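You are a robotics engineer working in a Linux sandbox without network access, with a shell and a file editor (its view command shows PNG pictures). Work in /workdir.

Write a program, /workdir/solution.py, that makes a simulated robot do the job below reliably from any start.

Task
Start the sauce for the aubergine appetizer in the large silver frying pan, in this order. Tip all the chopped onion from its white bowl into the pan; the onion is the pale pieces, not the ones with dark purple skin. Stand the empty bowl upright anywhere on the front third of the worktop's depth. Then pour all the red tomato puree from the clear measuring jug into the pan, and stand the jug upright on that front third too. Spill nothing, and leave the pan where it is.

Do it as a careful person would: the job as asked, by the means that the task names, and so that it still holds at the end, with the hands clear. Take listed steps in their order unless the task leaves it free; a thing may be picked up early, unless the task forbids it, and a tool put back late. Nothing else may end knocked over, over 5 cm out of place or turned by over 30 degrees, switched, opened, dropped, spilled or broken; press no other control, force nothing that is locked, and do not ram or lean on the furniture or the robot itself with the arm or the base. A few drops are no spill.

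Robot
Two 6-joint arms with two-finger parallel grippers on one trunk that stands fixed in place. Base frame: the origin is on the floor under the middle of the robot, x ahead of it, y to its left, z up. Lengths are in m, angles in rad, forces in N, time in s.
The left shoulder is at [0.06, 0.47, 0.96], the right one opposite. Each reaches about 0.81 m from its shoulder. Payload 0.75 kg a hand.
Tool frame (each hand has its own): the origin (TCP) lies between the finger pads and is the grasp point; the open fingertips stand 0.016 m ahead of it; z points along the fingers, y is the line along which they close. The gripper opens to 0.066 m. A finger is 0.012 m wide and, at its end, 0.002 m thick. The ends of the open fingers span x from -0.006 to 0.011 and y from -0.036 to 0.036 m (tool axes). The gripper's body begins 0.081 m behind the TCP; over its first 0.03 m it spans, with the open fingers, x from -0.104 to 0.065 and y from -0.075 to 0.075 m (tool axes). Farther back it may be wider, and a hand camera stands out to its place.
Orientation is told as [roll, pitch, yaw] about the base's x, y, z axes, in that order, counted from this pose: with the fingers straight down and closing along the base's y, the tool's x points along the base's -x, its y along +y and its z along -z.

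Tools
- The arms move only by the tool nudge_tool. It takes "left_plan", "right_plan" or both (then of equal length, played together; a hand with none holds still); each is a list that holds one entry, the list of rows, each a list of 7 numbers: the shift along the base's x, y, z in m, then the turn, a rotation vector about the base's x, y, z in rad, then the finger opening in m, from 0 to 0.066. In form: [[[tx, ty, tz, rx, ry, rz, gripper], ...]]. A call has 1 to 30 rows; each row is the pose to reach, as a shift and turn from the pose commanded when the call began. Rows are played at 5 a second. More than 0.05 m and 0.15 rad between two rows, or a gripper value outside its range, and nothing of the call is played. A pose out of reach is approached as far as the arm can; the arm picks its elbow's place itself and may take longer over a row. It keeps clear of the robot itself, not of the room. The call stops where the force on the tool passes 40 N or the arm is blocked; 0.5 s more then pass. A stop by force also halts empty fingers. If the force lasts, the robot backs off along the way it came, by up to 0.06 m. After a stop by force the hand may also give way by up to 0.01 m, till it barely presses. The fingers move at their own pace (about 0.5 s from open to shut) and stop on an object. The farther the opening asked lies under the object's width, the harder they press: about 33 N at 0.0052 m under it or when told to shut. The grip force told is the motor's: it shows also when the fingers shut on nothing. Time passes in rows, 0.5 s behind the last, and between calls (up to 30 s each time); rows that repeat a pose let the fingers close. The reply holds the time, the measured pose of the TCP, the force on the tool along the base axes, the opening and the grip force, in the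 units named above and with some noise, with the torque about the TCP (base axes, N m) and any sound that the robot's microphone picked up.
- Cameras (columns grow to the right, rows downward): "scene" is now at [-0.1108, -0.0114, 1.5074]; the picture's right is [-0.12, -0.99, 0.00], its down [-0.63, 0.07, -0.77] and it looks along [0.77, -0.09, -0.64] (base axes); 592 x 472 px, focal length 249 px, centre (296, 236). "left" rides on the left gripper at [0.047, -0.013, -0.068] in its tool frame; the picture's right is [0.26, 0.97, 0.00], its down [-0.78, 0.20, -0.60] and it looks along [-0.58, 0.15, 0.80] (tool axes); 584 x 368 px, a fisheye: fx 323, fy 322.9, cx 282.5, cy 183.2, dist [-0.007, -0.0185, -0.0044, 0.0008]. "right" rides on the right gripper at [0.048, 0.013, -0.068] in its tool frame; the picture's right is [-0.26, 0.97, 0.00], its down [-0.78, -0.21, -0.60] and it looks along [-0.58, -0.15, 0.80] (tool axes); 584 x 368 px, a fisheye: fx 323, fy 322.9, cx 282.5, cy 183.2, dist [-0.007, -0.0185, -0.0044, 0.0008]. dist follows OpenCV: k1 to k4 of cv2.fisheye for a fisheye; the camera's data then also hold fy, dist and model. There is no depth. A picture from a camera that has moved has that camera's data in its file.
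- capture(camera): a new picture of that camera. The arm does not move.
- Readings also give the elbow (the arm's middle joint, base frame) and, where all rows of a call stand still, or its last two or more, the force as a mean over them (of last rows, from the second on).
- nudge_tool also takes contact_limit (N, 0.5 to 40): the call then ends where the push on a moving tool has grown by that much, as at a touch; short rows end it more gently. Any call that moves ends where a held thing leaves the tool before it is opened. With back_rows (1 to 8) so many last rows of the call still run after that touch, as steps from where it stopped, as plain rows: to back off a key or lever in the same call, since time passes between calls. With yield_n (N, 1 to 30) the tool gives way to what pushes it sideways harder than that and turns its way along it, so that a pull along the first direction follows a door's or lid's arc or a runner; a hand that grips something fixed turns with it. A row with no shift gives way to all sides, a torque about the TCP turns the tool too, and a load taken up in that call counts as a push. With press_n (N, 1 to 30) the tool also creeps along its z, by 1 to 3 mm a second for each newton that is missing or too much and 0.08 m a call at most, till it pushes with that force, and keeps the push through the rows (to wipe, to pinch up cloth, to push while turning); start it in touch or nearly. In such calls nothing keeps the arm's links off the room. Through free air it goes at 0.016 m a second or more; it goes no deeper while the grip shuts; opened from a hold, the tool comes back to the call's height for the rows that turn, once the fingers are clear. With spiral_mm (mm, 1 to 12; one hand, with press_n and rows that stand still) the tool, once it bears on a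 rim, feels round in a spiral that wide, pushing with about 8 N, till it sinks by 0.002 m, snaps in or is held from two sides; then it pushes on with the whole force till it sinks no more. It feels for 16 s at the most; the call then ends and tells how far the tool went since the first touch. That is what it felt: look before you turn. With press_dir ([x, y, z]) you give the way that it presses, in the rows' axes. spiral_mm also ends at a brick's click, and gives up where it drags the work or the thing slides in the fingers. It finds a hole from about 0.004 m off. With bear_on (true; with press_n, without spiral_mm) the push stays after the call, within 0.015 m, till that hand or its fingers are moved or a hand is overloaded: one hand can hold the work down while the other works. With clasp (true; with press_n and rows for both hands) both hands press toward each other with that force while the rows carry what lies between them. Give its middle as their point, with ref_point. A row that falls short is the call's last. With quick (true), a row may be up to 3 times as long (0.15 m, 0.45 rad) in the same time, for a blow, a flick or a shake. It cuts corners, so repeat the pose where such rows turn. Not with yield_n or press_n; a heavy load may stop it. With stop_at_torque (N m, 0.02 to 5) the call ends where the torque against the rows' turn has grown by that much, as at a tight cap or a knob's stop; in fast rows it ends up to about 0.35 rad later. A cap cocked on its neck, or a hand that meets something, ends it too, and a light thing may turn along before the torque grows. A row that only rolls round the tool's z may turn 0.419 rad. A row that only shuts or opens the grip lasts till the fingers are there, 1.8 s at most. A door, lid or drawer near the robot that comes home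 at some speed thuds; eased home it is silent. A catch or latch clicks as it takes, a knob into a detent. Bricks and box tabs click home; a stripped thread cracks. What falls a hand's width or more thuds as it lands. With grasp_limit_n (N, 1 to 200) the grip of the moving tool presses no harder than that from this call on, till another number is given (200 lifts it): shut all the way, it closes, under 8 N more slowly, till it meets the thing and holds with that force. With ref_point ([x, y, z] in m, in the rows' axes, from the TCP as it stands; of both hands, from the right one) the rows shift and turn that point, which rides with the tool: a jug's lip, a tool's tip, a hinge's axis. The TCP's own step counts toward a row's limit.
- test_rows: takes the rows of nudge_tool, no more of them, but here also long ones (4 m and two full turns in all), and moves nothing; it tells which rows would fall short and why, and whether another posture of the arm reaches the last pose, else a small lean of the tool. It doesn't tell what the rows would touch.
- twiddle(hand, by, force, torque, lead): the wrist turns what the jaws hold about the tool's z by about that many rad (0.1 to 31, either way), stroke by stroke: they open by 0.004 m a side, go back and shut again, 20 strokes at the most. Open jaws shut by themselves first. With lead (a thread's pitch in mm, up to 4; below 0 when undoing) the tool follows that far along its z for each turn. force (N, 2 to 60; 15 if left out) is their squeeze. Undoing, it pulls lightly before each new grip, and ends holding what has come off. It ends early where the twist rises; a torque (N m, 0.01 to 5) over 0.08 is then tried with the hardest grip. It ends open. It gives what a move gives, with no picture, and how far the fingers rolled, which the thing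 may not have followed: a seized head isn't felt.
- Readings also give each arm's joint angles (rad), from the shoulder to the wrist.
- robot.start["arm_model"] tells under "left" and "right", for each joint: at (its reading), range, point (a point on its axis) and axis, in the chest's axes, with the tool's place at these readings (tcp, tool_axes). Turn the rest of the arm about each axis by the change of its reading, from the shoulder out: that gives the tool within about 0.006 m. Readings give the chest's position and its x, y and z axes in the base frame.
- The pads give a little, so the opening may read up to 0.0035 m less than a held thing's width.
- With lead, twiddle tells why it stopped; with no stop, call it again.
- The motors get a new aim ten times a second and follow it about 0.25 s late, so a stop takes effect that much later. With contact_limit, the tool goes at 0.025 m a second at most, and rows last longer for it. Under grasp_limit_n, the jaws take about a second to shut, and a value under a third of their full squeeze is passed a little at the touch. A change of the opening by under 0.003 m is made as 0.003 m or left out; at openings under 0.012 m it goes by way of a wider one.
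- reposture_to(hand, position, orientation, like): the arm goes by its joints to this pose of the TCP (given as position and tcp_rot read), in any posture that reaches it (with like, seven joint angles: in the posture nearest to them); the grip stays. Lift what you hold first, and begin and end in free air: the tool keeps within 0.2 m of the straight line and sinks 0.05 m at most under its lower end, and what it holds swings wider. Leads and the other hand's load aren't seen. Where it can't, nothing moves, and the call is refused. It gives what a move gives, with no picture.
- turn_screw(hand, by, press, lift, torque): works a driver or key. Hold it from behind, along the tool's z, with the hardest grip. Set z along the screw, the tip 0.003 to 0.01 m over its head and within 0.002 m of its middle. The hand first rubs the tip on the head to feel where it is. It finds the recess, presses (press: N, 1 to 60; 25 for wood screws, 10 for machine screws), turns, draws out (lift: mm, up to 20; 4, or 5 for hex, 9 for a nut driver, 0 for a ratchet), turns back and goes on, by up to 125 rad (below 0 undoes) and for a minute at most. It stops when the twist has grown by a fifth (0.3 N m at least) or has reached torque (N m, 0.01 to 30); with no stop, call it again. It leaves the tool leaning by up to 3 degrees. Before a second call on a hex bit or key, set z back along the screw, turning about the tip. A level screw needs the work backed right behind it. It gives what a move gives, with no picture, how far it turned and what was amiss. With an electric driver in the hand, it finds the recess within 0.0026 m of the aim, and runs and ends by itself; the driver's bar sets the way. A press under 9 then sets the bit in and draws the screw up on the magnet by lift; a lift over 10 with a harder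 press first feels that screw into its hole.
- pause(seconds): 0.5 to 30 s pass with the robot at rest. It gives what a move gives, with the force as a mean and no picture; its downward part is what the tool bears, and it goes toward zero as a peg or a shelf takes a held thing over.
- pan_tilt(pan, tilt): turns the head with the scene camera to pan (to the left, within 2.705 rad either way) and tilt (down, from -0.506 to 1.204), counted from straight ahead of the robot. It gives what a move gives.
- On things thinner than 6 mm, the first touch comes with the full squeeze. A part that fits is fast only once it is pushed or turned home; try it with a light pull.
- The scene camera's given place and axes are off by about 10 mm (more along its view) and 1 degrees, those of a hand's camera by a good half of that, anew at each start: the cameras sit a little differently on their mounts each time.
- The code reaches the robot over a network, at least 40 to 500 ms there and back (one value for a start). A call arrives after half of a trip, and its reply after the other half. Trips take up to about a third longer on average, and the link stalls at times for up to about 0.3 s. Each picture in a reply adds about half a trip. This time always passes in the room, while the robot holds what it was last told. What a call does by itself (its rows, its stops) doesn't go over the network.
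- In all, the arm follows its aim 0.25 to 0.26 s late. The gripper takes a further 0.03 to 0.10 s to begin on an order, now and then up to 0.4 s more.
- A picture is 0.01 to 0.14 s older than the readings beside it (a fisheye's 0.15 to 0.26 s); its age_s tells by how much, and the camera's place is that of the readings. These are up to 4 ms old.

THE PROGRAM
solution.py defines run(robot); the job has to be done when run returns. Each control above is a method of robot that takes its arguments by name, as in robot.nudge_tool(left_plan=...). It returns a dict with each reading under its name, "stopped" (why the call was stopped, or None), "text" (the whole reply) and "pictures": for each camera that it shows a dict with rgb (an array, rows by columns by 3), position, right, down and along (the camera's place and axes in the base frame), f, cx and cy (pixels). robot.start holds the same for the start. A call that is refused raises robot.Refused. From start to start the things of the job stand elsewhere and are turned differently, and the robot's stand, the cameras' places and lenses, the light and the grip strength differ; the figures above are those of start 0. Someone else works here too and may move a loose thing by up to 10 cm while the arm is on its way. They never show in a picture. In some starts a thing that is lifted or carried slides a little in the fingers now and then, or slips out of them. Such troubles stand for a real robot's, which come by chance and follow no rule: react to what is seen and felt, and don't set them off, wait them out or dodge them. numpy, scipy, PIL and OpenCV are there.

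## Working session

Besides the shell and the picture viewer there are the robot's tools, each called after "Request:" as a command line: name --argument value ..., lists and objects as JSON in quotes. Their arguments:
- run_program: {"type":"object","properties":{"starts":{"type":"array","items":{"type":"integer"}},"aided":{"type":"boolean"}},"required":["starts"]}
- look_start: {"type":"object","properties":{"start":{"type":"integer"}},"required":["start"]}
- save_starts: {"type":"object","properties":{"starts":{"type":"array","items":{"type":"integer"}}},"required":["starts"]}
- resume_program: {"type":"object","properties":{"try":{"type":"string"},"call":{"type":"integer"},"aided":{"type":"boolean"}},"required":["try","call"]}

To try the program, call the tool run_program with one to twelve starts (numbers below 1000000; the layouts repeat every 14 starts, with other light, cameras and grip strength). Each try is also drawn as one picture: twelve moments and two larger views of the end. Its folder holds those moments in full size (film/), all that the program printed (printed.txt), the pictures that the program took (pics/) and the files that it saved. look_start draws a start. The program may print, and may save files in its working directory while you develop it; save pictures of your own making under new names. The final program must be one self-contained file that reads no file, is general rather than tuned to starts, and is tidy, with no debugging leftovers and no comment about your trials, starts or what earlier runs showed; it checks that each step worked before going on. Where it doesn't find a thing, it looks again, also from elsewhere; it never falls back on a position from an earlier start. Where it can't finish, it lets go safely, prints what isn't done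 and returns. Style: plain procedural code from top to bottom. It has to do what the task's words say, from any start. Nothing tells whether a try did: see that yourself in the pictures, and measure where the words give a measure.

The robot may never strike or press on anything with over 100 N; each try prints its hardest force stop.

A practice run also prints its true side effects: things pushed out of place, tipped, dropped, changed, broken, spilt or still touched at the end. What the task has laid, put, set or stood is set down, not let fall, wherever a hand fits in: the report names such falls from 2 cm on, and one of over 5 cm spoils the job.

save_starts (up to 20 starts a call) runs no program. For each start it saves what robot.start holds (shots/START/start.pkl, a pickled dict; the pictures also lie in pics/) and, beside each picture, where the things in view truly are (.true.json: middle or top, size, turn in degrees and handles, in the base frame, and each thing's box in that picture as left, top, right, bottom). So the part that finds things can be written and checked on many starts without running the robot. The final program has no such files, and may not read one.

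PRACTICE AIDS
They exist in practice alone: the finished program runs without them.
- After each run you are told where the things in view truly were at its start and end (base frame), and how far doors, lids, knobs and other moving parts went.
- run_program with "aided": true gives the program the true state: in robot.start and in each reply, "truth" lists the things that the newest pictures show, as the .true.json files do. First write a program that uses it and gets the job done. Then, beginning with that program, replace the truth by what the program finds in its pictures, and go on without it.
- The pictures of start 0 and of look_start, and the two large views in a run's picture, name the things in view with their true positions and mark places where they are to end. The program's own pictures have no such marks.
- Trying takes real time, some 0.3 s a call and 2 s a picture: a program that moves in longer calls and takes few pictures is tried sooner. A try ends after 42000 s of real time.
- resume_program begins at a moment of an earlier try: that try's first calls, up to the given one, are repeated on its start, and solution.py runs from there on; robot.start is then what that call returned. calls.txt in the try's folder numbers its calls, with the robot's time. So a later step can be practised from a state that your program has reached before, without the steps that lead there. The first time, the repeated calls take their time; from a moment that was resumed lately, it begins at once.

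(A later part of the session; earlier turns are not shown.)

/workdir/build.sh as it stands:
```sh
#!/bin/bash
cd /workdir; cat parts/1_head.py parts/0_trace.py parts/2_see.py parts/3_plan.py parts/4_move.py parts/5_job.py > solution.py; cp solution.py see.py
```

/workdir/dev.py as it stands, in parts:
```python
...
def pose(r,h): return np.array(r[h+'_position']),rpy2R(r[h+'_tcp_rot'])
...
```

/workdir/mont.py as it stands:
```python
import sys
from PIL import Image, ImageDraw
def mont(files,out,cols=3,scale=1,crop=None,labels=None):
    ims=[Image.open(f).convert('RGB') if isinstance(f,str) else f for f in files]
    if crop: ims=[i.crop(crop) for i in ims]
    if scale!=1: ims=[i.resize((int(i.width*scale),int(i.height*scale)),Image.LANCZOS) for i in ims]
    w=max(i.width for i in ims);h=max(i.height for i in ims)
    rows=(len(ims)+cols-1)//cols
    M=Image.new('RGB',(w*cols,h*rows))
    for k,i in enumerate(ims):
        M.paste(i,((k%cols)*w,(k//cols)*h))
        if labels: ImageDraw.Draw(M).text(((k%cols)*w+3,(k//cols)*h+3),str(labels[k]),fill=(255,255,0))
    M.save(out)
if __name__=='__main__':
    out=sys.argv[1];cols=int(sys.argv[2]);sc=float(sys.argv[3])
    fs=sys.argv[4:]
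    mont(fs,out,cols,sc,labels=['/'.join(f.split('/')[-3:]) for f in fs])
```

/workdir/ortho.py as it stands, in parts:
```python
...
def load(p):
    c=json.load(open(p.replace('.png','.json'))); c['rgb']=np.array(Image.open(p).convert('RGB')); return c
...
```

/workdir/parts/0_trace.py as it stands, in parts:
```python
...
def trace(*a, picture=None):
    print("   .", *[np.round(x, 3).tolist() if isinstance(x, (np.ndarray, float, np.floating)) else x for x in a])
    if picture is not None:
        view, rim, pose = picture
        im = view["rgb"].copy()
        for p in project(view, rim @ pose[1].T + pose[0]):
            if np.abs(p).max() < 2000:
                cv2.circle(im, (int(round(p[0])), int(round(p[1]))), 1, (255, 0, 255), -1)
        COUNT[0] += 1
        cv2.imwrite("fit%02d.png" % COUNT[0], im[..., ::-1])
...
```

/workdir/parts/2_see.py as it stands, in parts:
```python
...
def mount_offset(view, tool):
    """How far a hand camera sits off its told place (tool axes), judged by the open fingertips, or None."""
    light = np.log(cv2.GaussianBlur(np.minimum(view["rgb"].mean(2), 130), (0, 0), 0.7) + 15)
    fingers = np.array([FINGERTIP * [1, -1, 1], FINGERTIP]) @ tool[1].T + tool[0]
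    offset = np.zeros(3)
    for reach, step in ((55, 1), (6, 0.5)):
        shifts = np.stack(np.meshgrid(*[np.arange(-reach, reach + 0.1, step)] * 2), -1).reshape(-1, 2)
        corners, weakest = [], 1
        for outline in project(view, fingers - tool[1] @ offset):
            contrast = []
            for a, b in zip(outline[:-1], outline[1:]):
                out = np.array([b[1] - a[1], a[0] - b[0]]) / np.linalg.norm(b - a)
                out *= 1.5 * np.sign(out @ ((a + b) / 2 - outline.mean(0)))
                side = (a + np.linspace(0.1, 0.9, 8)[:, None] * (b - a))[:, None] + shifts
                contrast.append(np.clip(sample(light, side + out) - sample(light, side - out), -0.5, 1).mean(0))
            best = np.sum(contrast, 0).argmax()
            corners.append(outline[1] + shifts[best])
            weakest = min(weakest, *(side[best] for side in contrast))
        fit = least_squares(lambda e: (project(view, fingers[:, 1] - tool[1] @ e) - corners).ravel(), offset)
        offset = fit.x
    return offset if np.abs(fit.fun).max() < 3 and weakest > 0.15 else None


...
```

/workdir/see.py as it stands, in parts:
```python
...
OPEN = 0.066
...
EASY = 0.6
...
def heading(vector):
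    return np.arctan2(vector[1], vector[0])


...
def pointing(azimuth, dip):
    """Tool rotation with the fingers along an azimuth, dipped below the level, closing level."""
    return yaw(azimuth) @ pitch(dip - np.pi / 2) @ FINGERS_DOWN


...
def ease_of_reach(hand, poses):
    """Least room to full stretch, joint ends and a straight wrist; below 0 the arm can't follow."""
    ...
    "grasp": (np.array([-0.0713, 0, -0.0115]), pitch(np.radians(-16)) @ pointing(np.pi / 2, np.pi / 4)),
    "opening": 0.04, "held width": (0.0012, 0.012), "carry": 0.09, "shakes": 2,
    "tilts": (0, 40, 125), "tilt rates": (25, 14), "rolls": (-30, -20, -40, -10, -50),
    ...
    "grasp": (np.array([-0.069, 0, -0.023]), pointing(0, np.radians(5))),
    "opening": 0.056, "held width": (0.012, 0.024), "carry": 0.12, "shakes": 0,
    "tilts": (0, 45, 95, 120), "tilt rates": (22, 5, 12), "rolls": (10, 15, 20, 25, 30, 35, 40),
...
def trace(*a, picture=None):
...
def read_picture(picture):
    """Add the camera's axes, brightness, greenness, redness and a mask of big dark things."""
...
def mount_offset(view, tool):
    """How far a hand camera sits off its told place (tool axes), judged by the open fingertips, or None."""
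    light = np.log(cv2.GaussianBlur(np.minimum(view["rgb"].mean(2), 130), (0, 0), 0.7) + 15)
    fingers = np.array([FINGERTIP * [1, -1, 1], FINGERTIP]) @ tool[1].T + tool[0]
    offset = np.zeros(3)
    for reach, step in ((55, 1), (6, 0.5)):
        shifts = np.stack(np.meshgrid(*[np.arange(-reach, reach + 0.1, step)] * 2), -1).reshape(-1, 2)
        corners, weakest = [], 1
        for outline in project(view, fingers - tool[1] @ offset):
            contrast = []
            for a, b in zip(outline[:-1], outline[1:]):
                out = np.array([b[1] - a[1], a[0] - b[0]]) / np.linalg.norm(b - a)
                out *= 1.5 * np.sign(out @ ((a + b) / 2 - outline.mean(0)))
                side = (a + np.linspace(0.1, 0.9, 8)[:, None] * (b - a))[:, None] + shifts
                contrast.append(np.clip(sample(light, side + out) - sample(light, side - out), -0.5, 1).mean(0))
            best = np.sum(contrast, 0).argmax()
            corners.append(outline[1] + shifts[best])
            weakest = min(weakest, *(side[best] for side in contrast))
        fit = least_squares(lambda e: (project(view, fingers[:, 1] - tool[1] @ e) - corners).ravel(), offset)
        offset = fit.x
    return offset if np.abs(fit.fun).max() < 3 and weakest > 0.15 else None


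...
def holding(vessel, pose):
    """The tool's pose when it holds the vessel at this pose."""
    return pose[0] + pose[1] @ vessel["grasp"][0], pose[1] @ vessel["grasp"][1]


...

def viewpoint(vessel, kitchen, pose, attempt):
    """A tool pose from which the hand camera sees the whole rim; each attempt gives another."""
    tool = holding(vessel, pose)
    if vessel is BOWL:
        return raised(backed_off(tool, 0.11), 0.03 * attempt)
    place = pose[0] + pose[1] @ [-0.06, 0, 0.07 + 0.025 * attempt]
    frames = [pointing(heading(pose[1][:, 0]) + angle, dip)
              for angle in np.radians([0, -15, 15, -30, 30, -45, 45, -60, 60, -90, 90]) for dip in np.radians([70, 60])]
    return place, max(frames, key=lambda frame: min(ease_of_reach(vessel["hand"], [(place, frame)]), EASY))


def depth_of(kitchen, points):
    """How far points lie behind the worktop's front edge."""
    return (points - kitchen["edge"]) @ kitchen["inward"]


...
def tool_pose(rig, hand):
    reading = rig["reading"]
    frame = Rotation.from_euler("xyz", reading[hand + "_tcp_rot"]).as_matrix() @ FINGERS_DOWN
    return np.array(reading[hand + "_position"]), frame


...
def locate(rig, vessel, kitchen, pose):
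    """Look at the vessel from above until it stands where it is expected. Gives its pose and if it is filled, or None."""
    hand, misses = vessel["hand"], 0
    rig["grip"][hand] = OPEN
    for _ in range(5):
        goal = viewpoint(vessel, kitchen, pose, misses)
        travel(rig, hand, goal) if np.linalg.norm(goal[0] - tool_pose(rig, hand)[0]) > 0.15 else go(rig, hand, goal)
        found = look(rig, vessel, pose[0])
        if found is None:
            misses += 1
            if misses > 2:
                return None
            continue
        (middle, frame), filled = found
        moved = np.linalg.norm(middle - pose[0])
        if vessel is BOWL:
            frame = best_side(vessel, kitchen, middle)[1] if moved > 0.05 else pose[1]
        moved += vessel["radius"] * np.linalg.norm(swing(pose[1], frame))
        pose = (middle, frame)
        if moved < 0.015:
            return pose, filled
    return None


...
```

```bash
cd /workdir; sed -i 's/print("   .", \*\[np.round(x, 3).tolist() if/print("   .", *[np.round(np.asarray(x, float), 3).tolist() if/' parts/0_trace.py; head -24 runs/007_start2/printed.txt | cut -c1-170; ls runs/007_start2 | head -40 | tr '\n' ' '; python3 mont.py v/m.png 3 0.9 runs/007_start2/fit0[1-3].png runs/007_start2/pics/00[1-9]_left.png runs/007_start2/pics/00[1-9]_right.png runs/007_start2/pics/00[1-9]_scene.png
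```

```text
t5.1 l [0.358 0.552 1.168] err [-2  2  8] [ 0  0 -1] F [ 3 -2  6] q [-0.7 -0.6  2.1  0.9  1.1 -1.1] w 0.066 0 
   . mount left [-0.001, -0.005, 0.012]
t10.4 r [ 0.357 -0.552  1.166] err [-3 -2  6] [0 0 1] F [2 4 5] q [-0.8 -0.6  2.1  0.9  1.1 -1.2] w 0.066 0 
   . mount right None
t12.7 r [ 0.363 -0.553  1.154] err [ 3 -3 -6] [1 1 0] F [ 7 -8  6] q [-0.8 -0.6  2.3  1.3  1.  -1.5] w 0.066 0 
   . mount right None
t15.6 r [ 0.356 -0.549  1.163] err [-4  1  3] [ 0 -1  0] F [ -7   4 -10] q [-0.6 -0.6  1.9  0.6  1.2 -0.9] w 0.066 0 
   . mount right [-0.002, 0.008, -0.002]
   . bowl? [0.441, 0.26, 0.928] 0.5080000162124634 -0.19599999487400055 0.13899999856948853 -0.0860000029206276 -0.017999999225139618 -0.45500001311302185
   . spot [0.442, 0.261, 0.928] 96 120
   . survey [0.32, 0.098, 0.83] [1.0, 0.0, 0.0] [0.431, -0.031, 0.913] [0.0, -1.0, 0.0] [0.442, 0.261, 0.928]
t22.5 l [0.422 0.381 0.995] err [1 1 4] [0 0 0] F [3 0 8] q [-0.1 -0.2  2.3  1.   0.7 -1.1] w 0.066 0 
   . rim [0.578, 0.346, 0.922] [4.74, 3.348, -6.266] 50 92 [51, 50, 46, 47]
t24.5 l [0.418 0.381 1.004] err [ -2   1 -17] [0 2 1] F [  1   1 -10] q [-0.1 -0.2  2.2  0.9  0.8 -1. ] w 0.066 0 
   . rim [0.569, 0.205, 0.921] [7.804, -7.987, 14.965] 44 120 [45, 47, 43, 41]
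t26.5 l [0.423 0.38  1.051] err [2 0 0] [0 0 0] F [  0   0 -10] q [-0.1 -0.3  2.1  0.8  0.9 -0.9] w 0.066 0 
   . rim [0.602, 0.327, 0.925] [7.023, -2.83, 1.094] 59 120 [62, 59, 51, 52]
t30.4 l [0.362 0.552 1.164] err [2 2 4] [0 0 0] F [ 3 -2 -9] q [-0.7 -0.6  2.1  0.9  1.1 -1.2] w 0.066 0 
   . bowl? [0.441, 0.26, 0.928] 0.5040000081062317 -0.18000000715255737 0.13899999856948853 -0.09300000220537186 -0.023000000044703484 -0.4399999976158142
   . spot [0.442, 0.262, 0.928] 92 120
   . survey [0.32, 0.098, 0.83] [1.0, 0.0, 0.0] [0.431, -0.032, 0.913] [0.0, -1.0, 0.0] [0.442, 0.262, 0.928]
t36.9 l [0.418 0.377 1.006] err [-3 -4 15] [ 1 -2  0] F [2 2 8] q [-0.  -0.3  2.3  0.9  0.7 -1.1] w 0.066 0 
   . rim [0.582, 0.337, 0.918] [3.689, -0.443, 89.053] 60 106 [60, 55, 39, 61]
t38.7 l [0.418 0.379 1.013] err [-3 -2 -9] [0 1 0] F [-11  -3  -5] q [-0.  -0.3  2.2  0.9  0.8 -1. ] w 0.066 0 
calls.txt film film.png fit01.png fit02.png fit03.png fit04.png fit05.png fit06.png fit07.png fit08.png fit09.png fit10.png fit11.png fit12.png fit13.png fit14.png fit15.png fit16.png fit17.png fit18.png fit19.png fit20.png fit21.png log.pkl pics printed.txt solution.py Traceback (most recent call last):
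  File "/workdir/mont.py", line 17, in <module>
    mont(fs,out,cols,sc,labels=['/'.join(f.split('/')[-3:]) for f in fs])
    ~~~~^^^^^^^^^^^^^^^^^^^^^^^^^^^^^^^^^^^^^^^^^^^^^^^^^^^^^^^^^^^^^^^^^
  File "/workdir/mont.py", line 4, in mont
    ims=[Image.open(f).convert('RGB') if isinstance(f,str) else f for f in files]
         ~~~~~~~~~~^^^
    fp = builtins.open(filename, "rb")
FileNotFoundError: [Errno 2] No such file or directory: 'runs/007_start2/pics/00[1-9]_scene.png'
```

View /workdir/v/m.png

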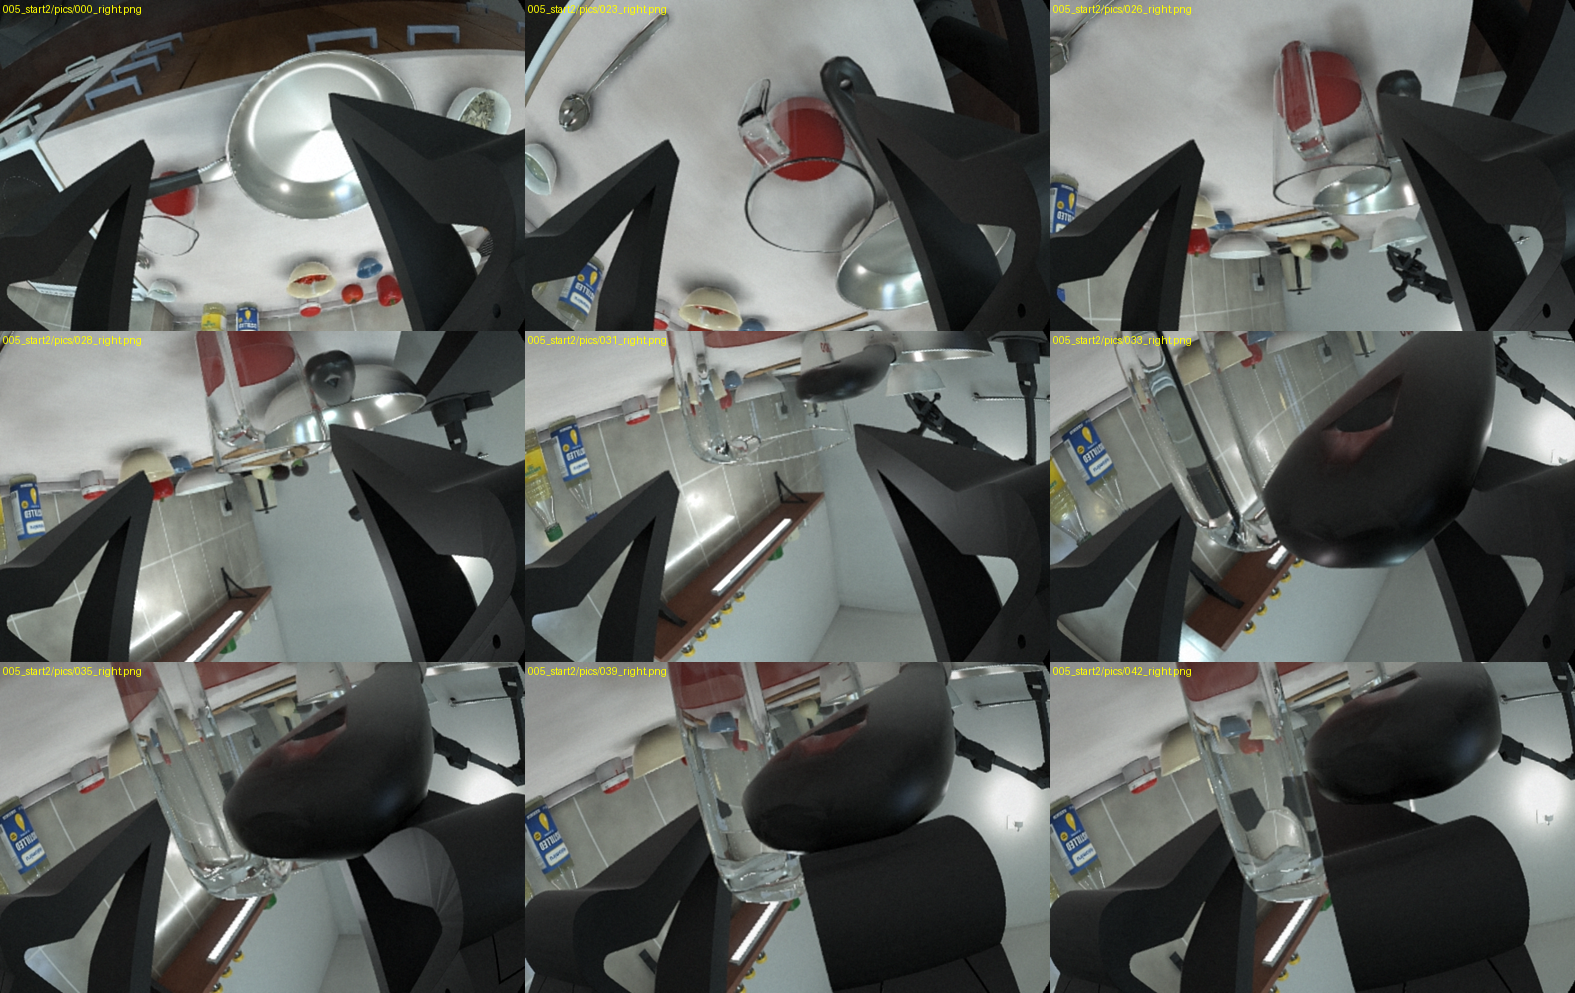

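```bash
cd /workdir; python3 mont.py v/m.png 3 0.7 runs/007_start2/fit0[1-3].png runs/007_start2/pics/00[1-9]_left.png runs/007_start2/pics/00[1-6]_right.png
```

```text
(no output)
```

View /workdir/v/m.png

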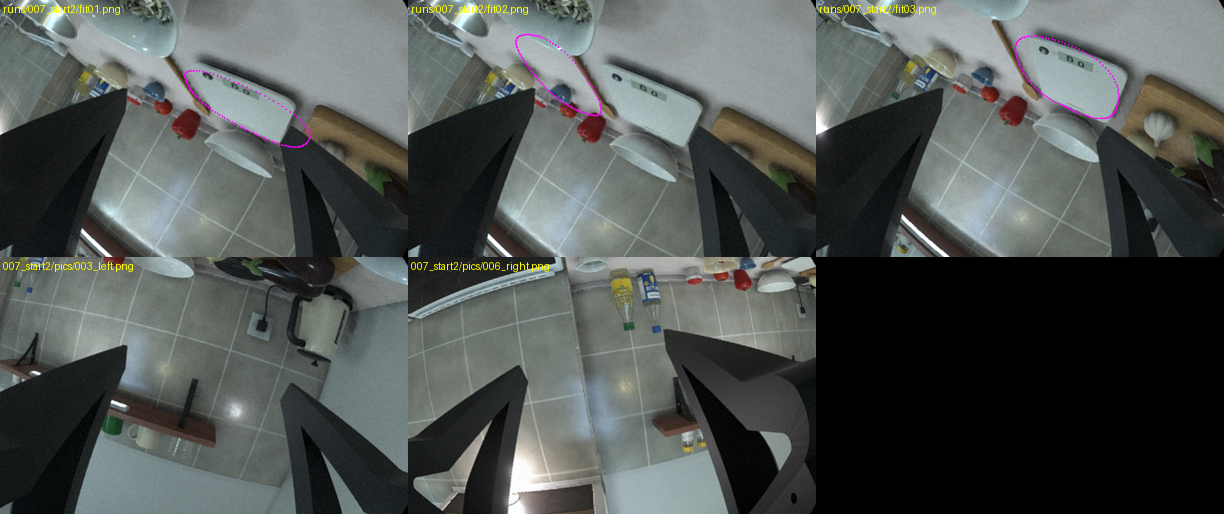

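```bash
cd /workdir; python3 - <<'E'
s=open('parts/3_plan.py').read()
a=s.index('def viewpoint'); b=s.index('def depth_of')
s=s[:a]+'''def viewpoint(vessel, pose, attempt):
    """A tool pose from which the hand camera sees the whole rim; later attempts look from farther off."""
    azimuth = heading(holding(vessel, pose)[1][:, 2])
    frames = [pointing(azimuth + angle, dip) for angle in np.radians([0, -15, 15, -30, 30, -45, 45, -60, 60, -90, 90])
              for dip in np.radians([80, 70])]
    poses = [(pose[0] - frame @ vessel["in sight"] * (1 + 0.25 * attempt), frame) for frame in frames]
    return max(poses, key=lambda tool: min(ease_of_reach(vessel["hand"], [tool]), EASY))


'''+s[b:]
open('parts/3_plan.py','w').write(s)
s=open('parts/5_job.py').read()
s=s.replace('viewpoint(vessel, kitchen, pose, misses)','viewpoint(vessel, pose, misses)')
open('parts/5_job.py','w').write(s)
s=open('parts/1_head.py').read()
s=s.replace('''    "opening": 0.04,''','''    "in sight": np.array([-0.055, 0, 0.13]),
    "opening": 0.04,''').replace('''    "opening": 0.056,''','''    "in sight": np.array([-0.08, 0, 0.085]),
    "opening": 0.056,''')
open('parts/1_head.py','w').write(s)
s=open('parts/2_see.py').read()
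s=s.replace('''    return offset if np.abs(fit.fun)''','''    trace("tips", offset * 1000, fit.fun, weakest)
    return offset if np.abs(fit.fun)''')
open('parts/2_see.py','w').write(s)
E
./build.sh; cat > t10.py <<'E'
from see import *
import pickle,sys
for f in sys.argv[1:]:
  for e in pickle.load(open(f+'/log.pkl','rb'))[:6]:
    if e['camera']!='scene' and e['grip'][e['camera']]==OPEN:
        print(e['camera'],end=''); mount_offset(read_picture(e['picture']),tool_pose(e,e['camera']))
E
python3 t10.py runs/007_start2
```

```text
left   . tips [-0.548, -4.758, 12.146] [-0.025, 0.122, 0.036, -0.138] 0.308
right   . tips [-1.581, 8.415, -2.32] [-0.254, -0.861, 0.157, 0.781] 0.085
right   . tips [-3.27, 4.053, 5.144] [0.817, 2.828, -0.499, -2.573] 0.018
right   . tips [-1.61, 7.616, -1.859] [-0.223, -0.76, 0.138, 0.689] 0.258
left   . tips [-1.379, -4.858, 11.966] [-0.012, 0.058, 0.018, -0.066] 0.396
```

```bash
cd /workdir; sed -i 's/np.abs(fit.fun).max() < 3 and weakest > 0.15/np.abs(fit.fun).max() < 2 and weakest > 0.07/' parts/2_see.py; ./build.sh
```

```text
(no output)
```

Request:
run_program --starts '[2]' --aided true

```text
start 2: the program ran to its end; ended at 179 s after 105 calls; force stops 0; side effects: none; picture: runs/008_start2/film.png
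truly, at the start (base frame, m): onion bowl middle [0.459, 0.237, 0.895], turned 153.0 degrees; frying pan middle [0.45, -0.153, 0.905], turned -90.0 degrees; worktop top [0.482, 0.214, 0.86], turned -90.0 degrees; tomato jug middle [0.515, -0.332, 0.92], turned -90.0 degrees
truly, at the end (base frame, m): onion bowl middle [0.466, 0.244, 0.895], turned 159.0 degrees; frying pan middle [0.451, -0.151, 0.905], turned -90.0 degrees; worktop top [0.482, 0.214, 0.86], turned -90.0 degrees; tomato jug middle [0.524, -0.463, 0.92], turned -93.0 degrees; aubergine bowl middle [0.48, 0.75, 0.903], turned -90.0 degrees; oven temperature knob middle [0.332, -0.657, 0.811], turned to 0.0 degrees (shut 0.0, open 250.0); oven mode knob middle [0.332, -0.772, 0.811], turned to 0.0 degrees (shut 0.0, open 120.0); aubergine middle [0.685, 0.649, 0.923], turned -98.0 degrees; garlic bulb middle [0.69, 0.49, 0.908], turned -90.0 degrees
truly, parts that move: oven temperature knob turns from 0 (shut) to 250 (open) degrees: 0 at the start, 0 to 0 on the way, 0 at the end; oven mode knob turns from 0 (shut) to 120 (open) degrees: 0 at the start, 0 to 0 on the way, 0 at the end; kitchen scale tare button slides from 0 (shut) to 2 (open) mm: -0 at the start, -0 to -0 on the way, -0 at the end; top narrow drawer slides from 0 (shut) to 380 (open) mm: 0 at the start, 0 to 0 on the way, 0 at the end; second narrow drawer slides from 0 (shut) to 380 (open) mm: 0 at the start, 0 to 0 on the way, 0 at the end; front left ring knob turns from 270 (shut) to 0 (open) degrees: 270 at the start, 270 to 270 on the way, 270 at the end; back left ring knob turns from 270 (shut) to 0 (open) degrees: 270 at the start, 270 to 270 on the way, 270 at the end
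 33 
t152.1 r [ 0.524 -0.519  0.982] err [-1 -1  1] [0 0 0] F [ 2 -2  4] q [-0.5  0.8  1.3  1.3  1.9 -2.1] w 0.0162 33 
   TRUE [0.526, -0.476, 0.934] yaw -93.0 tilt 14 [0.856, 1.012] 
t153.7 r [ 0.526 -0.519  0.977] err [ 0 -1  1] [0 0 0] F [-12   4   5] q [-0.5  0.8  1.3  1.3  1.9 -2.1] w 0.0162 33 
   TRUE [0.527, -0.475, 0.93] yaw -93.0 tilt 14 [0.853, 1.007] 
t155.1 r [ 0.526 -0.518  0.974] err [0 0 3] [0 0 0] F [-9  3  8] q [-0.5  0.8  1.3  1.3  1.9 -2.1] w 0.0163 32 
   TRUE [0.527, -0.472, 0.929] yaw -93.0 tilt 11 [0.854, 1.003] 
t156.5 r [ 0.526 -0.517  0.967] err [ 0  0 -1] [0 0 0] F [-14   5   7] q [-0.5  0.8  1.3  1.3  1.9 -2.1] w 0.0163 33 
   TRUE [0.526, -0.469, 0.926] yaw -92.0 tilt 8 [0.856, 0.997] 
t158.0 r [ 0.526 -0.517  0.963] err [0 0 2] [0 0 0] F [ 2 -3  9] q [-0.5  0.8  1.3  1.3  1.9 -2.2] w 0.0163 33 
   TRUE [0.526, -0.468, 0.925] yaw -91.0 tilt 6 [0.856, 0.993] 
t159.4 r [ 0.525 -0.517  0.957] err [0 0 0] [0 0 0] F [ 3 -3  9] q [-0.5  0.8  1.3  1.3  1.9 -2.2] w 0.0163 33 
   TRUE [0.524, -0.466, 0.922] yaw -90.0 tilt 3 [0.858, 0.986] 
t160.8 r [ 0.526 -0.518  0.954] err [ 0 -1  3] [0 0 0] F [-1 -2 10] q [-0.5  0.8  1.3  1.3  1.9 -2.2] w 0.0163 33 
   TRUE [0.523, -0.466, 0.921] yaw -90.0 tilt 2 [0.859, 0.984] 
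t162.2 r [ 0.526 -0.52   0.953] err [ 0 -2  5] [ 0  0 -1] F [-7  0 16] q [-0.5  0.8  1.3  1.3  1.9 -2.2] w 0.0163 33 
   TRUE [0.523, -0.467, 0.921] yaw -90.0 tilt 2 [0.858, 0.985] 
t163.7 r [ 0.526 -0.52   0.952] err [ 0 -3  6] [ 0  0 -1] F [-3 -4 19] q [-0.5  0.8  1.3  1.3  1.9 -2.2] w 0.0163 33 
   TRUE [0.523, -0.467, 0.922] yaw -89.0 tilt 3 [0.858, 0.986] 
t166.1 r [ 0.523 -0.515  0.934] err [ -3   5 -18] [-1  0  2] F [-4  1  5] q [-0.5  0.8  1.3  1.2  1.9 -2.2] w 0.0563 0 
t167.9 r [ 0.521 -0.573  0.935] err [ 0  2 -5] [0 0 0] F [-16  12   3] q [-0.6  0.9  1.1  1.2  2.  -2.1] w 0.0563 0 
t169.7 r [ 0.526 -0.577  1.019] err [  5  -2 -20] [1 2 0] F [ 1  0 -8] q [-0.6  0.8  1.   1.3  2.1 -1.9] w 0.0563 0 
t173.3 r [ 0.524 -0.544  1.056] err [ 0 -2  6] [0 2 3] F [23 -6  7] q [-0.2  0.5  0.9  0.2  1.8 -1.8] w 0.066 0 
   . rim [0.524, -0.45, 0.985] [1.954, 2.251, 83.189] 116 120 [86, 93, 103, 116, 117, 115, 89, 88, 90, 91, 96, 89, 89, 87, 89, 87]
   . look [0.527, -0.453, 0.982] 83.228 left over [0.006, 0.169, -0.001, -0.0]
   TRUE [0.524, -0.463, 0.92] yaw -93.0 tilt 0 [0.86, 0.98] ('ERR', [2.0, -1.0, 3.0])
t179.0 r [ 0.36  -0.55   1.173] err [ 0  0 13] [-2  2 -1] F [ 7 -8  8] q [-0.7 -0.6  2.1  0.8  1.1 -1. ] w 0.066 0
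```

```bash
cd /workdir; sed -e 's/ F \[[^]]*\]//' -e 's/ q \[[^]]*\]//' runs/008_start2/printed.txt | cut -c1-150 | head -118
```

```text
t5.1 l [0.358 0.552 1.168] err [-2  2  8] [ 0  0 -1] w 0.066 0 
   . tips [-0.833, -5.012, 12.107] [0.029, -0.145, -0.043, 0.164] 0.293
   . mount left [-0.001, -0.005, 0.012]
t10.4 r [ 0.357 -0.552  1.166] err [-3 -2  6] [0 0 1] w 0.066 0 
   . tips [-1.96, 7.53, -2.518] [-0.222, -0.754, 0.137, 0.685] 0.15
   . mount right [-0.002, 0.008, -0.003]
   . bowl? [0.441, 0.26, 0.928] 0.506 -0.187 0.111 -0.089 -0.02 -0.348
   . spot [0.442, 0.262, 0.928] 91 120
   . survey [0.32, 0.098, 0.83] [1.0, 0.0, 0.0] [0.415, -0.028, 0.924] [0.052, -0.999, 0.0] [0.442, 0.262, 0.928]
t17.5 l [0.387 0.319 1.049] err [-1  2  2] [-1  0  0] w 0.066 0 
   . rim [0.458, 0.243, 0.923] [3.624, -0.376, 59.842] 102 106 [85, 51, 102, 103]
   . look [0.457, 0.235, 0.927] 59.83 left over [-0.237, 0.321, -0.097, -0.034]
   TRUE [0.459, 0.237, 0.895] yaw 153.0 tilt 0 [0.86, 0.929] ('ERR', [-2.0, -2.0, -2.0])
t19.5 l [0.4   0.291 1.04 ] err [-3  1 -6] [1 1 0] w 0.066 0 
   . rim [0.46, 0.242, 0.925] [3.903, -0.245, 59.928] 108 111 [86, 54, 109, 108]
   . look [0.459, 0.234, 0.929] 59.92 left over [-0.282, 0.333, -0.099, -0.029]
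   TRUE [0.459, 0.237, 0.895] yaw 153.0 tilt 0 [0.86, 0.929] ('ERR', [0.0, -3.0, -0.0])
t22.6 l [0.467 0.322 0.984] err [ 3 -5  6] [ 0 -1  0] w 0.066 0 
t24.0 l [0.469 0.323 0.951] err [0 1 0] [-1  0  0] w 0.04 0 
   . spot [0.441, 0.261, 0.928] 95 120
   . still there? [0.441, 0.261, 0.928] [0.442, 0.262, 0.928]
t26.5 l [0.492 0.3   0.911] err [-3  3 -6] [0 1 0] w 0.04 0 
t27.6 l [0.495 0.297 0.913] err [ 0  0 -4] [0 0 0] w 0.04 0 
t28.6 l [0.496 0.295 0.916] err [ 1 -1 -2] [0 0 0] w 0.04 0 
t30.4 l [0.496 0.292 0.92 ] err [-1 -3  4] [-1  0  0] w 0.0034 32 
   TRUE [0.468, 0.241, 0.896] yaw 158.0 tilt 3 [0.856, 0.936] ('ERR', [-9.0, -7.0, -1.0])
   . shift [0.017, -0.027, 0.001] pan [0.433, -0.056, 0.924] edge [0.337, 0.07, 0.83]
   . plan 1.133 -144.0 -30.0
t33.2 l [0.495 0.299 0.985] err [  0   3 -21] [ 2  2 -1] w 0.0032 33 
   TRUE [0.466, 0.247, 0.958] yaw 158.0 tilt 4 [0.916, 0.999] 
t37.5 l [0.541 0.083 1.011] err [ 2  3 10] [ 1 -2  0] w 0.0032 33 
   TRUE [0.517, 0.027, 0.98] yaw 164.0 tilt 2 [0.942, 1.019] 
t42.5 l [0.474 0.025 1.075] err [ 3 -6  8] [-1  1 -3] w 0.0032 34 
t47.2 l [ 0.371 -0.042  1.07 ] err [1 1 1] [2 1 0] w 0.003 33 
t51.6 l [ 0.37  -0.043  1.065] err [ 0  0 -4] [1 0 0] w 0.003 33 
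   TRUE [0.455, -0.004, 1.022] yaw 116.0 tilt 121 [0.916, 1.128] 
t57.8 l [0.533 0.082 1.004] err [-6  2 -3] [3 2 2] w 0.003 33 
   . spot [0.459, 0.234, 0.929]
t60.8 l [0.501 0.293 1.005] err [ 6 -3 -1] [-1  1  0] w 0.003 33 
t61.8 l [0.494 0.296 1.006] err [-1  0  0] [0 1 0] w 0.003 33 
t63.7 l [0.492 0.298 0.96 ] err [-3  2 17] [ 0 -2  0] w 0.003 33 
t64.7 l [0.492 0.299 0.947] err [-3  3 -7] [0 0 0] w 0.0032 33 
   TRUE [0.462, 0.246, 0.912] yaw 160.0 tilt 4 [0.87, 0.954] 
t66.2 l [0.493 0.296 0.94 ] err [-2  0 -1] [0 0 0] w 0.0032 32 
   TRUE [0.463, 0.244, 0.906] yaw 159.0 tilt 4 [0.864, 0.947] 
t67.5 l [0.496 0.295 0.935] err [ 1 -1  1] [0 0 0] w 0.0032 33 
   TRUE [0.466, 0.244, 0.9] yaw 159.0 tilt 4 [0.858, 0.942] 
t69.0 l [0.5   0.296 0.935] err [5 0 5] [ 0 -1  0] w 0.0032 33 
   TRUE [0.472, 0.245, 0.898] yaw 160.0 tilt 4 [0.857, 0.939] 
t70.4 l [0.497 0.296 0.93 ] err [2 0 2] [0 0 1] w 0.003 33 
   TRUE [0.468, 0.244, 0.896] yaw 160.0 tilt 3 [0.857, 0.936] 
t71.8 l [0.497 0.296 0.929] err [2 0 5] [-1  0  0] w 0.003 33 
   TRUE [0.468, 0.244, 0.896] yaw 160.0 tilt 3 [0.858, 0.934] 
t73.3 l [0.496 0.297 0.928] err [1 1 5] [-1  0  1] w 0.0032 33 
   TRUE [0.467, 0.244, 0.896] yaw 160.0 tilt 2 [0.858, 0.934] 
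t74.7 l [0.496 0.297 0.927] err [1 1 6] [0 0 0] w 0.0032 33 
   TRUE [0.467, 0.244, 0.896] yaw 159.0 tilt 2 [0.858, 0.934] 
t76.0 l [0.496 0.297 0.927] err [1 1 6] [ 0 -1  0] w 0.0032 33 
   TRUE [0.467, 0.244, 0.896] yaw 159.0 tilt 2 [0.858, 0.933] 
t78.2 l [0.488 0.294 0.907] err [ -8  -3 -20] [ 2  2 -1] w 0.0402 0 
t80.1 l [0.458 0.323 0.937] err [ -1  -2 -12] [0 1 0] w 0.0402 0 
t81.4 l [0.456 0.325 0.983] err [-3  0 -5] [0 1 0] w 0.0402 0 
t83.9 l [0.407 0.292 1.06 ] err [ 1  3 13] [-1 -1  0] w 0.066 0 
   . rim [0.467, 0.251, 0.925] [3.698, -0.672, -22.711] 118 120 [119, 24, 119, 118]
   . look [0.465, 0.243, 0.927] -22.732 left over [-0.097, 0.083, 0.009, 0.009]
   TRUE [0.466, 0.244, 0.895] yaw 159.0 tilt 0 [0.86, 0.929] ('ERR', [-1.0, -1.0, -2.0])
t88.2 l [0.366 0.55  1.162] err [6 0 2] [0 0 0] w 0.066 0 
   . jug? [0.486, -0.298, 0.979] 0.794
   . spot [0.487, -0.298, 0.979] 77 120
   . survey [0.32, 0.098, 0.83] [1.0, 0.0, 0.0] [0.431, -0.03, 0.914] [0.0, -1.0, 0.0] [0.487, -0.298, 0.979]
t94.4 r [ 0.473 -0.391  1.054] err [-1  0  5] [1 0 0] w 0.066 0 
   . rim [0.586, -0.097, 0.988] [-18.746, 2.788, 162.232] 114 120 [94, 110, 113, 111, 113, 113, 95, 115, 93, 111, 112, 110, 111, 91, 99, 94]
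t96.7 r [ 0.471 -0.413  1.056] err [  1   1 -10] [0 1 0] w 0.066 0 
   . rim [0.513, -0.323, 0.983] [1.677, 1.783, 84.441] 116 120 [89, 93, 99, 115, 115, 118, 91, 86, 84, 89, 91, 87, 88, 88, 87, 87]
   . look [0.516, -0.325, 0.981] 84.467 left over [0.296, 0.427, 0.002, -0.005]
   TRUE [0.515, -0.332, 0.92] yaw -90.0 tilt 0 [0.86, 0.98] ('ERR', [1.0, -4.0, 2.0])
t99.0 r [ 0.503 -0.443  1.073] err [-2 -1  4] [ 0 -1  0] w 0.066 0 
   . rim [0.515, -0.32, 0.985] [2.451, 2.112, 87.119] 96 101 [74, 75, 84, 97, 97, 95, 81, 88, 88, 79, 82, 79, 73, 73, 74, 75]
   . look [0.519, -0.324, 0.98] 87.164 left over [0.15, 0.375, 0.008, 0.004]
   TRUE [0.515, -0.332, 0.92] yaw -90.0 tilt 0 [0.86, 0.98] ('ERR', [4.0, -3.0, 1.0])
t103.8 r [ 0.515 -0.451  1.032] err [3 1 2] [-1  0  0] w 0.066 0 
t105.6 r [ 0.512 -0.445  0.962] err [ 0 -2  0] [1 0 0] w 0.0559 0 
   . spot [0.486, -0.298, 0.979] 81 120
   . still there? [0.486, -0.298, 0.979] [0.487, -0.298, 0.979]
t108.1 r [ 0.514 -0.393  0.944] err [ -1   0 -14] [0 2 0] w 0.0559 0 
t109.2 r [ 0.515 -0.392  0.954] err [ 0  1 -3] [0 0 0] w 0.0559 0 
t111.1 r [ 0.515 -0.392  0.955] err [0 0 0] [0 0 0] w 0.0181 33 
   TRUE [0.514, -0.332, 0.921] yaw -91.0 tilt 2 [0.859, 0.983] ('ERR', [4.0, -3.0, -0.0])
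   . shift [0.032, -0.025, 0.001] pan [0.463, -0.055, 0.914] edge [0.352, 0.072, 0.83]
   . plan 0.69 126.164 15.0
t114.5 r [ 0.52  -0.393  1.066] err [  5   0 -10] [-1  1  0] w 0.0181 33 
   TRUE [0.522, -0.335, 1.031] yaw -92.0 tilt 5 [0.964, 1.097] 
t118.7 r [ 0.512 -0.209  1.088] err [-2  0 16] [ 0 -2  0] w 0.0181 33 
   TRUE [0.491, -0.151, 1.052] yaw -68.0 tilt 7 [0.983, 1.121] 
t124.7 r [ 0.494 -0.172  1.09 ] err [  6   2 -19] [-1  4  3] w 0.0181 33 
t130.1 r [ 0.459 -0.136  1.083] err [-3  2  5] [-1  0  0] w 0.018 34 
t135.7 r [ 0.408 -0.075  1.066] err [-5 -3 17] [ 1 -1  1] w 0.018 33 
t138.5 r [ 0.411 -0.071  1.051] err [-2  0  2] [0 0 0] w 0.018 33 
   TRUE [0.453, -0.099, 1.017] yaw 152.0 tilt 123 [0.916, 1.118] 
t144.7 r [ 0.518 -0.209  1.076] err [4 0 0] [-1  1 -1] w 0.0165 33 
   . spot [0.529, -0.449, 0.98]
t148.7 r [ 0.524 -0.517  1.075] err [-1  1 -1] [0 1 0] w 0.0162 33 
t151.1 r [ 0.524 -0.519  0.987] err [-1 -1  5] [ 0 -1  0] w 0.0162 33 
t152.1 r [ 0.524 -0.519  0.982] err [-1 -1  1] [0 0 0] w 0.0162 33 
   TRUE [0.526, -0.476, 0.934] yaw -93.0 tilt 14 [0.856, 1.012] 
t153.7 r [ 0.526 -0.519  0.977] err [ 0 -1  1] [0 0 0] w 0.0162 33 
   TRUE [0.527, -0.475, 0.93] yaw -93.0 tilt 14 [0.853, 1.007] 
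t155.1 r [ 0.526 -0.518  0.974] err [0 0 3] [0 0 0] w 0.0163 32 
   TRUE [0.527, -0.472, 0.929] yaw -93.0 tilt 11 [0.854, 1.003] 
t156.5 r [ 0.526 -0.517  0.967] err [ 0  0 -1] [0 0 0] w 0.0163 33 
   TRUE [0.526, -0.469, 0.926] yaw -92.0 tilt 8 [0.856, 0.997] 
t158.0 r [ 0.526 -0.517  0.963] err [0 0 2] [0 0 0] w 0.0163 33 
   TRUE [0.526, -0.468, 0.925] yaw -91.0 tilt 6 [0.856, 0.993] 
t159.4 r [ 0.525 -0.517  0.957] err [0 0 0] [0 0 0] w 0.0163 33 
   TRUE [0.524, -0.466, 0.922] yaw -90.0 tilt 3 [0.858, 0.986] 
t160.8 r [ 0.526 -0.518  0.954] err [ 0 -1  3] [0 0 0] w 0.0163 33 
   TRUE [0.523, -0.466, 0.921] yaw -90.0 tilt 2 [0.859, 0.984] 
t162.2 r [ 0.526 -0.52   0.953] err [ 0 -2  5] [ 0  0 -1] w 0.0163 33 
```

View /workdir/runs/008_start2/film.png

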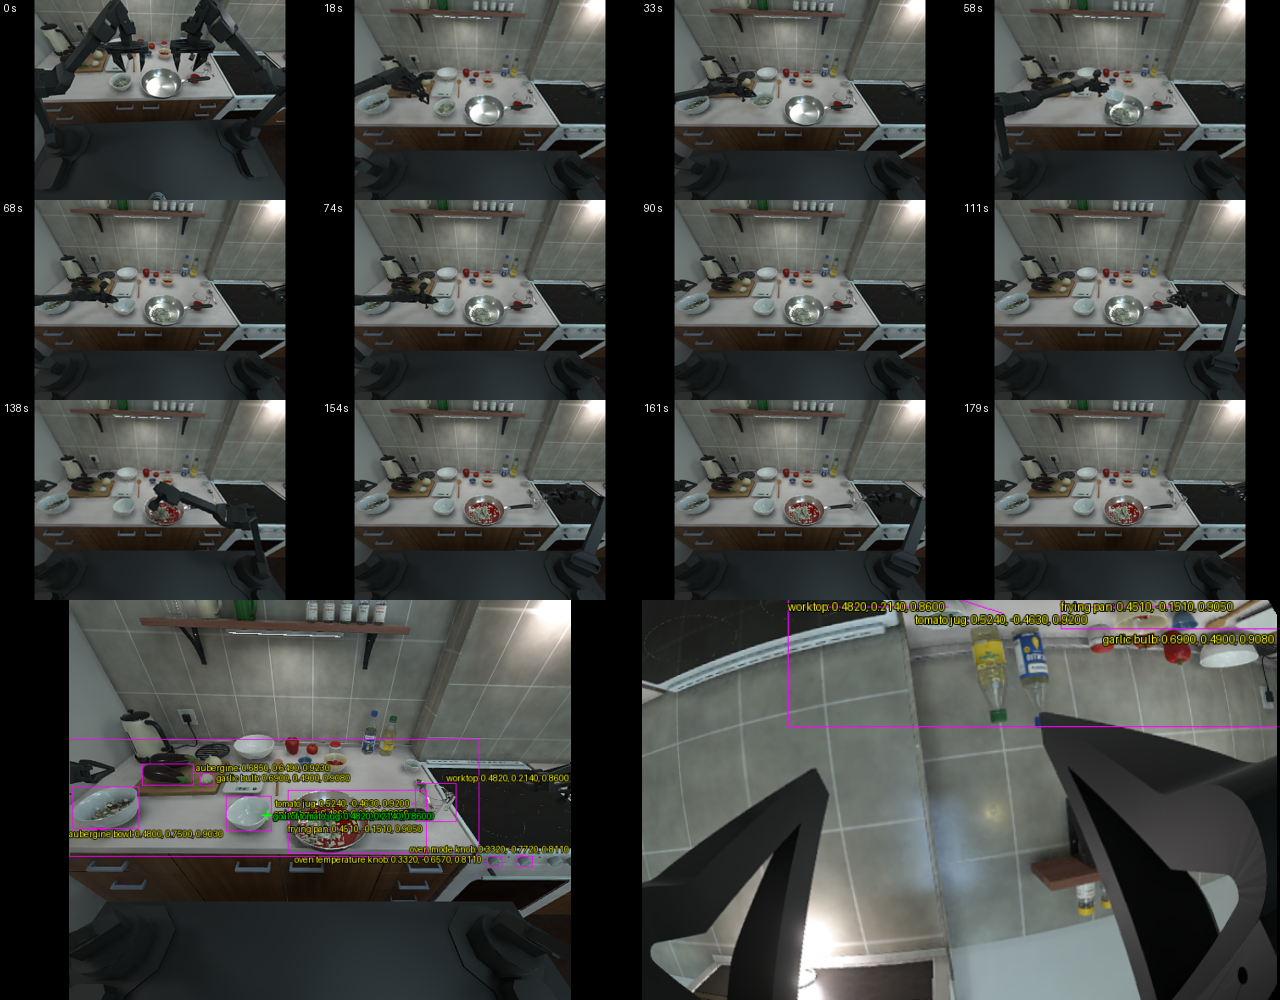

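```bash
cd /workdir; python3 mont.py v/m.png 3 0.9 runs/008_start2/fit0[2-7].png
```

```text
(no output)
```

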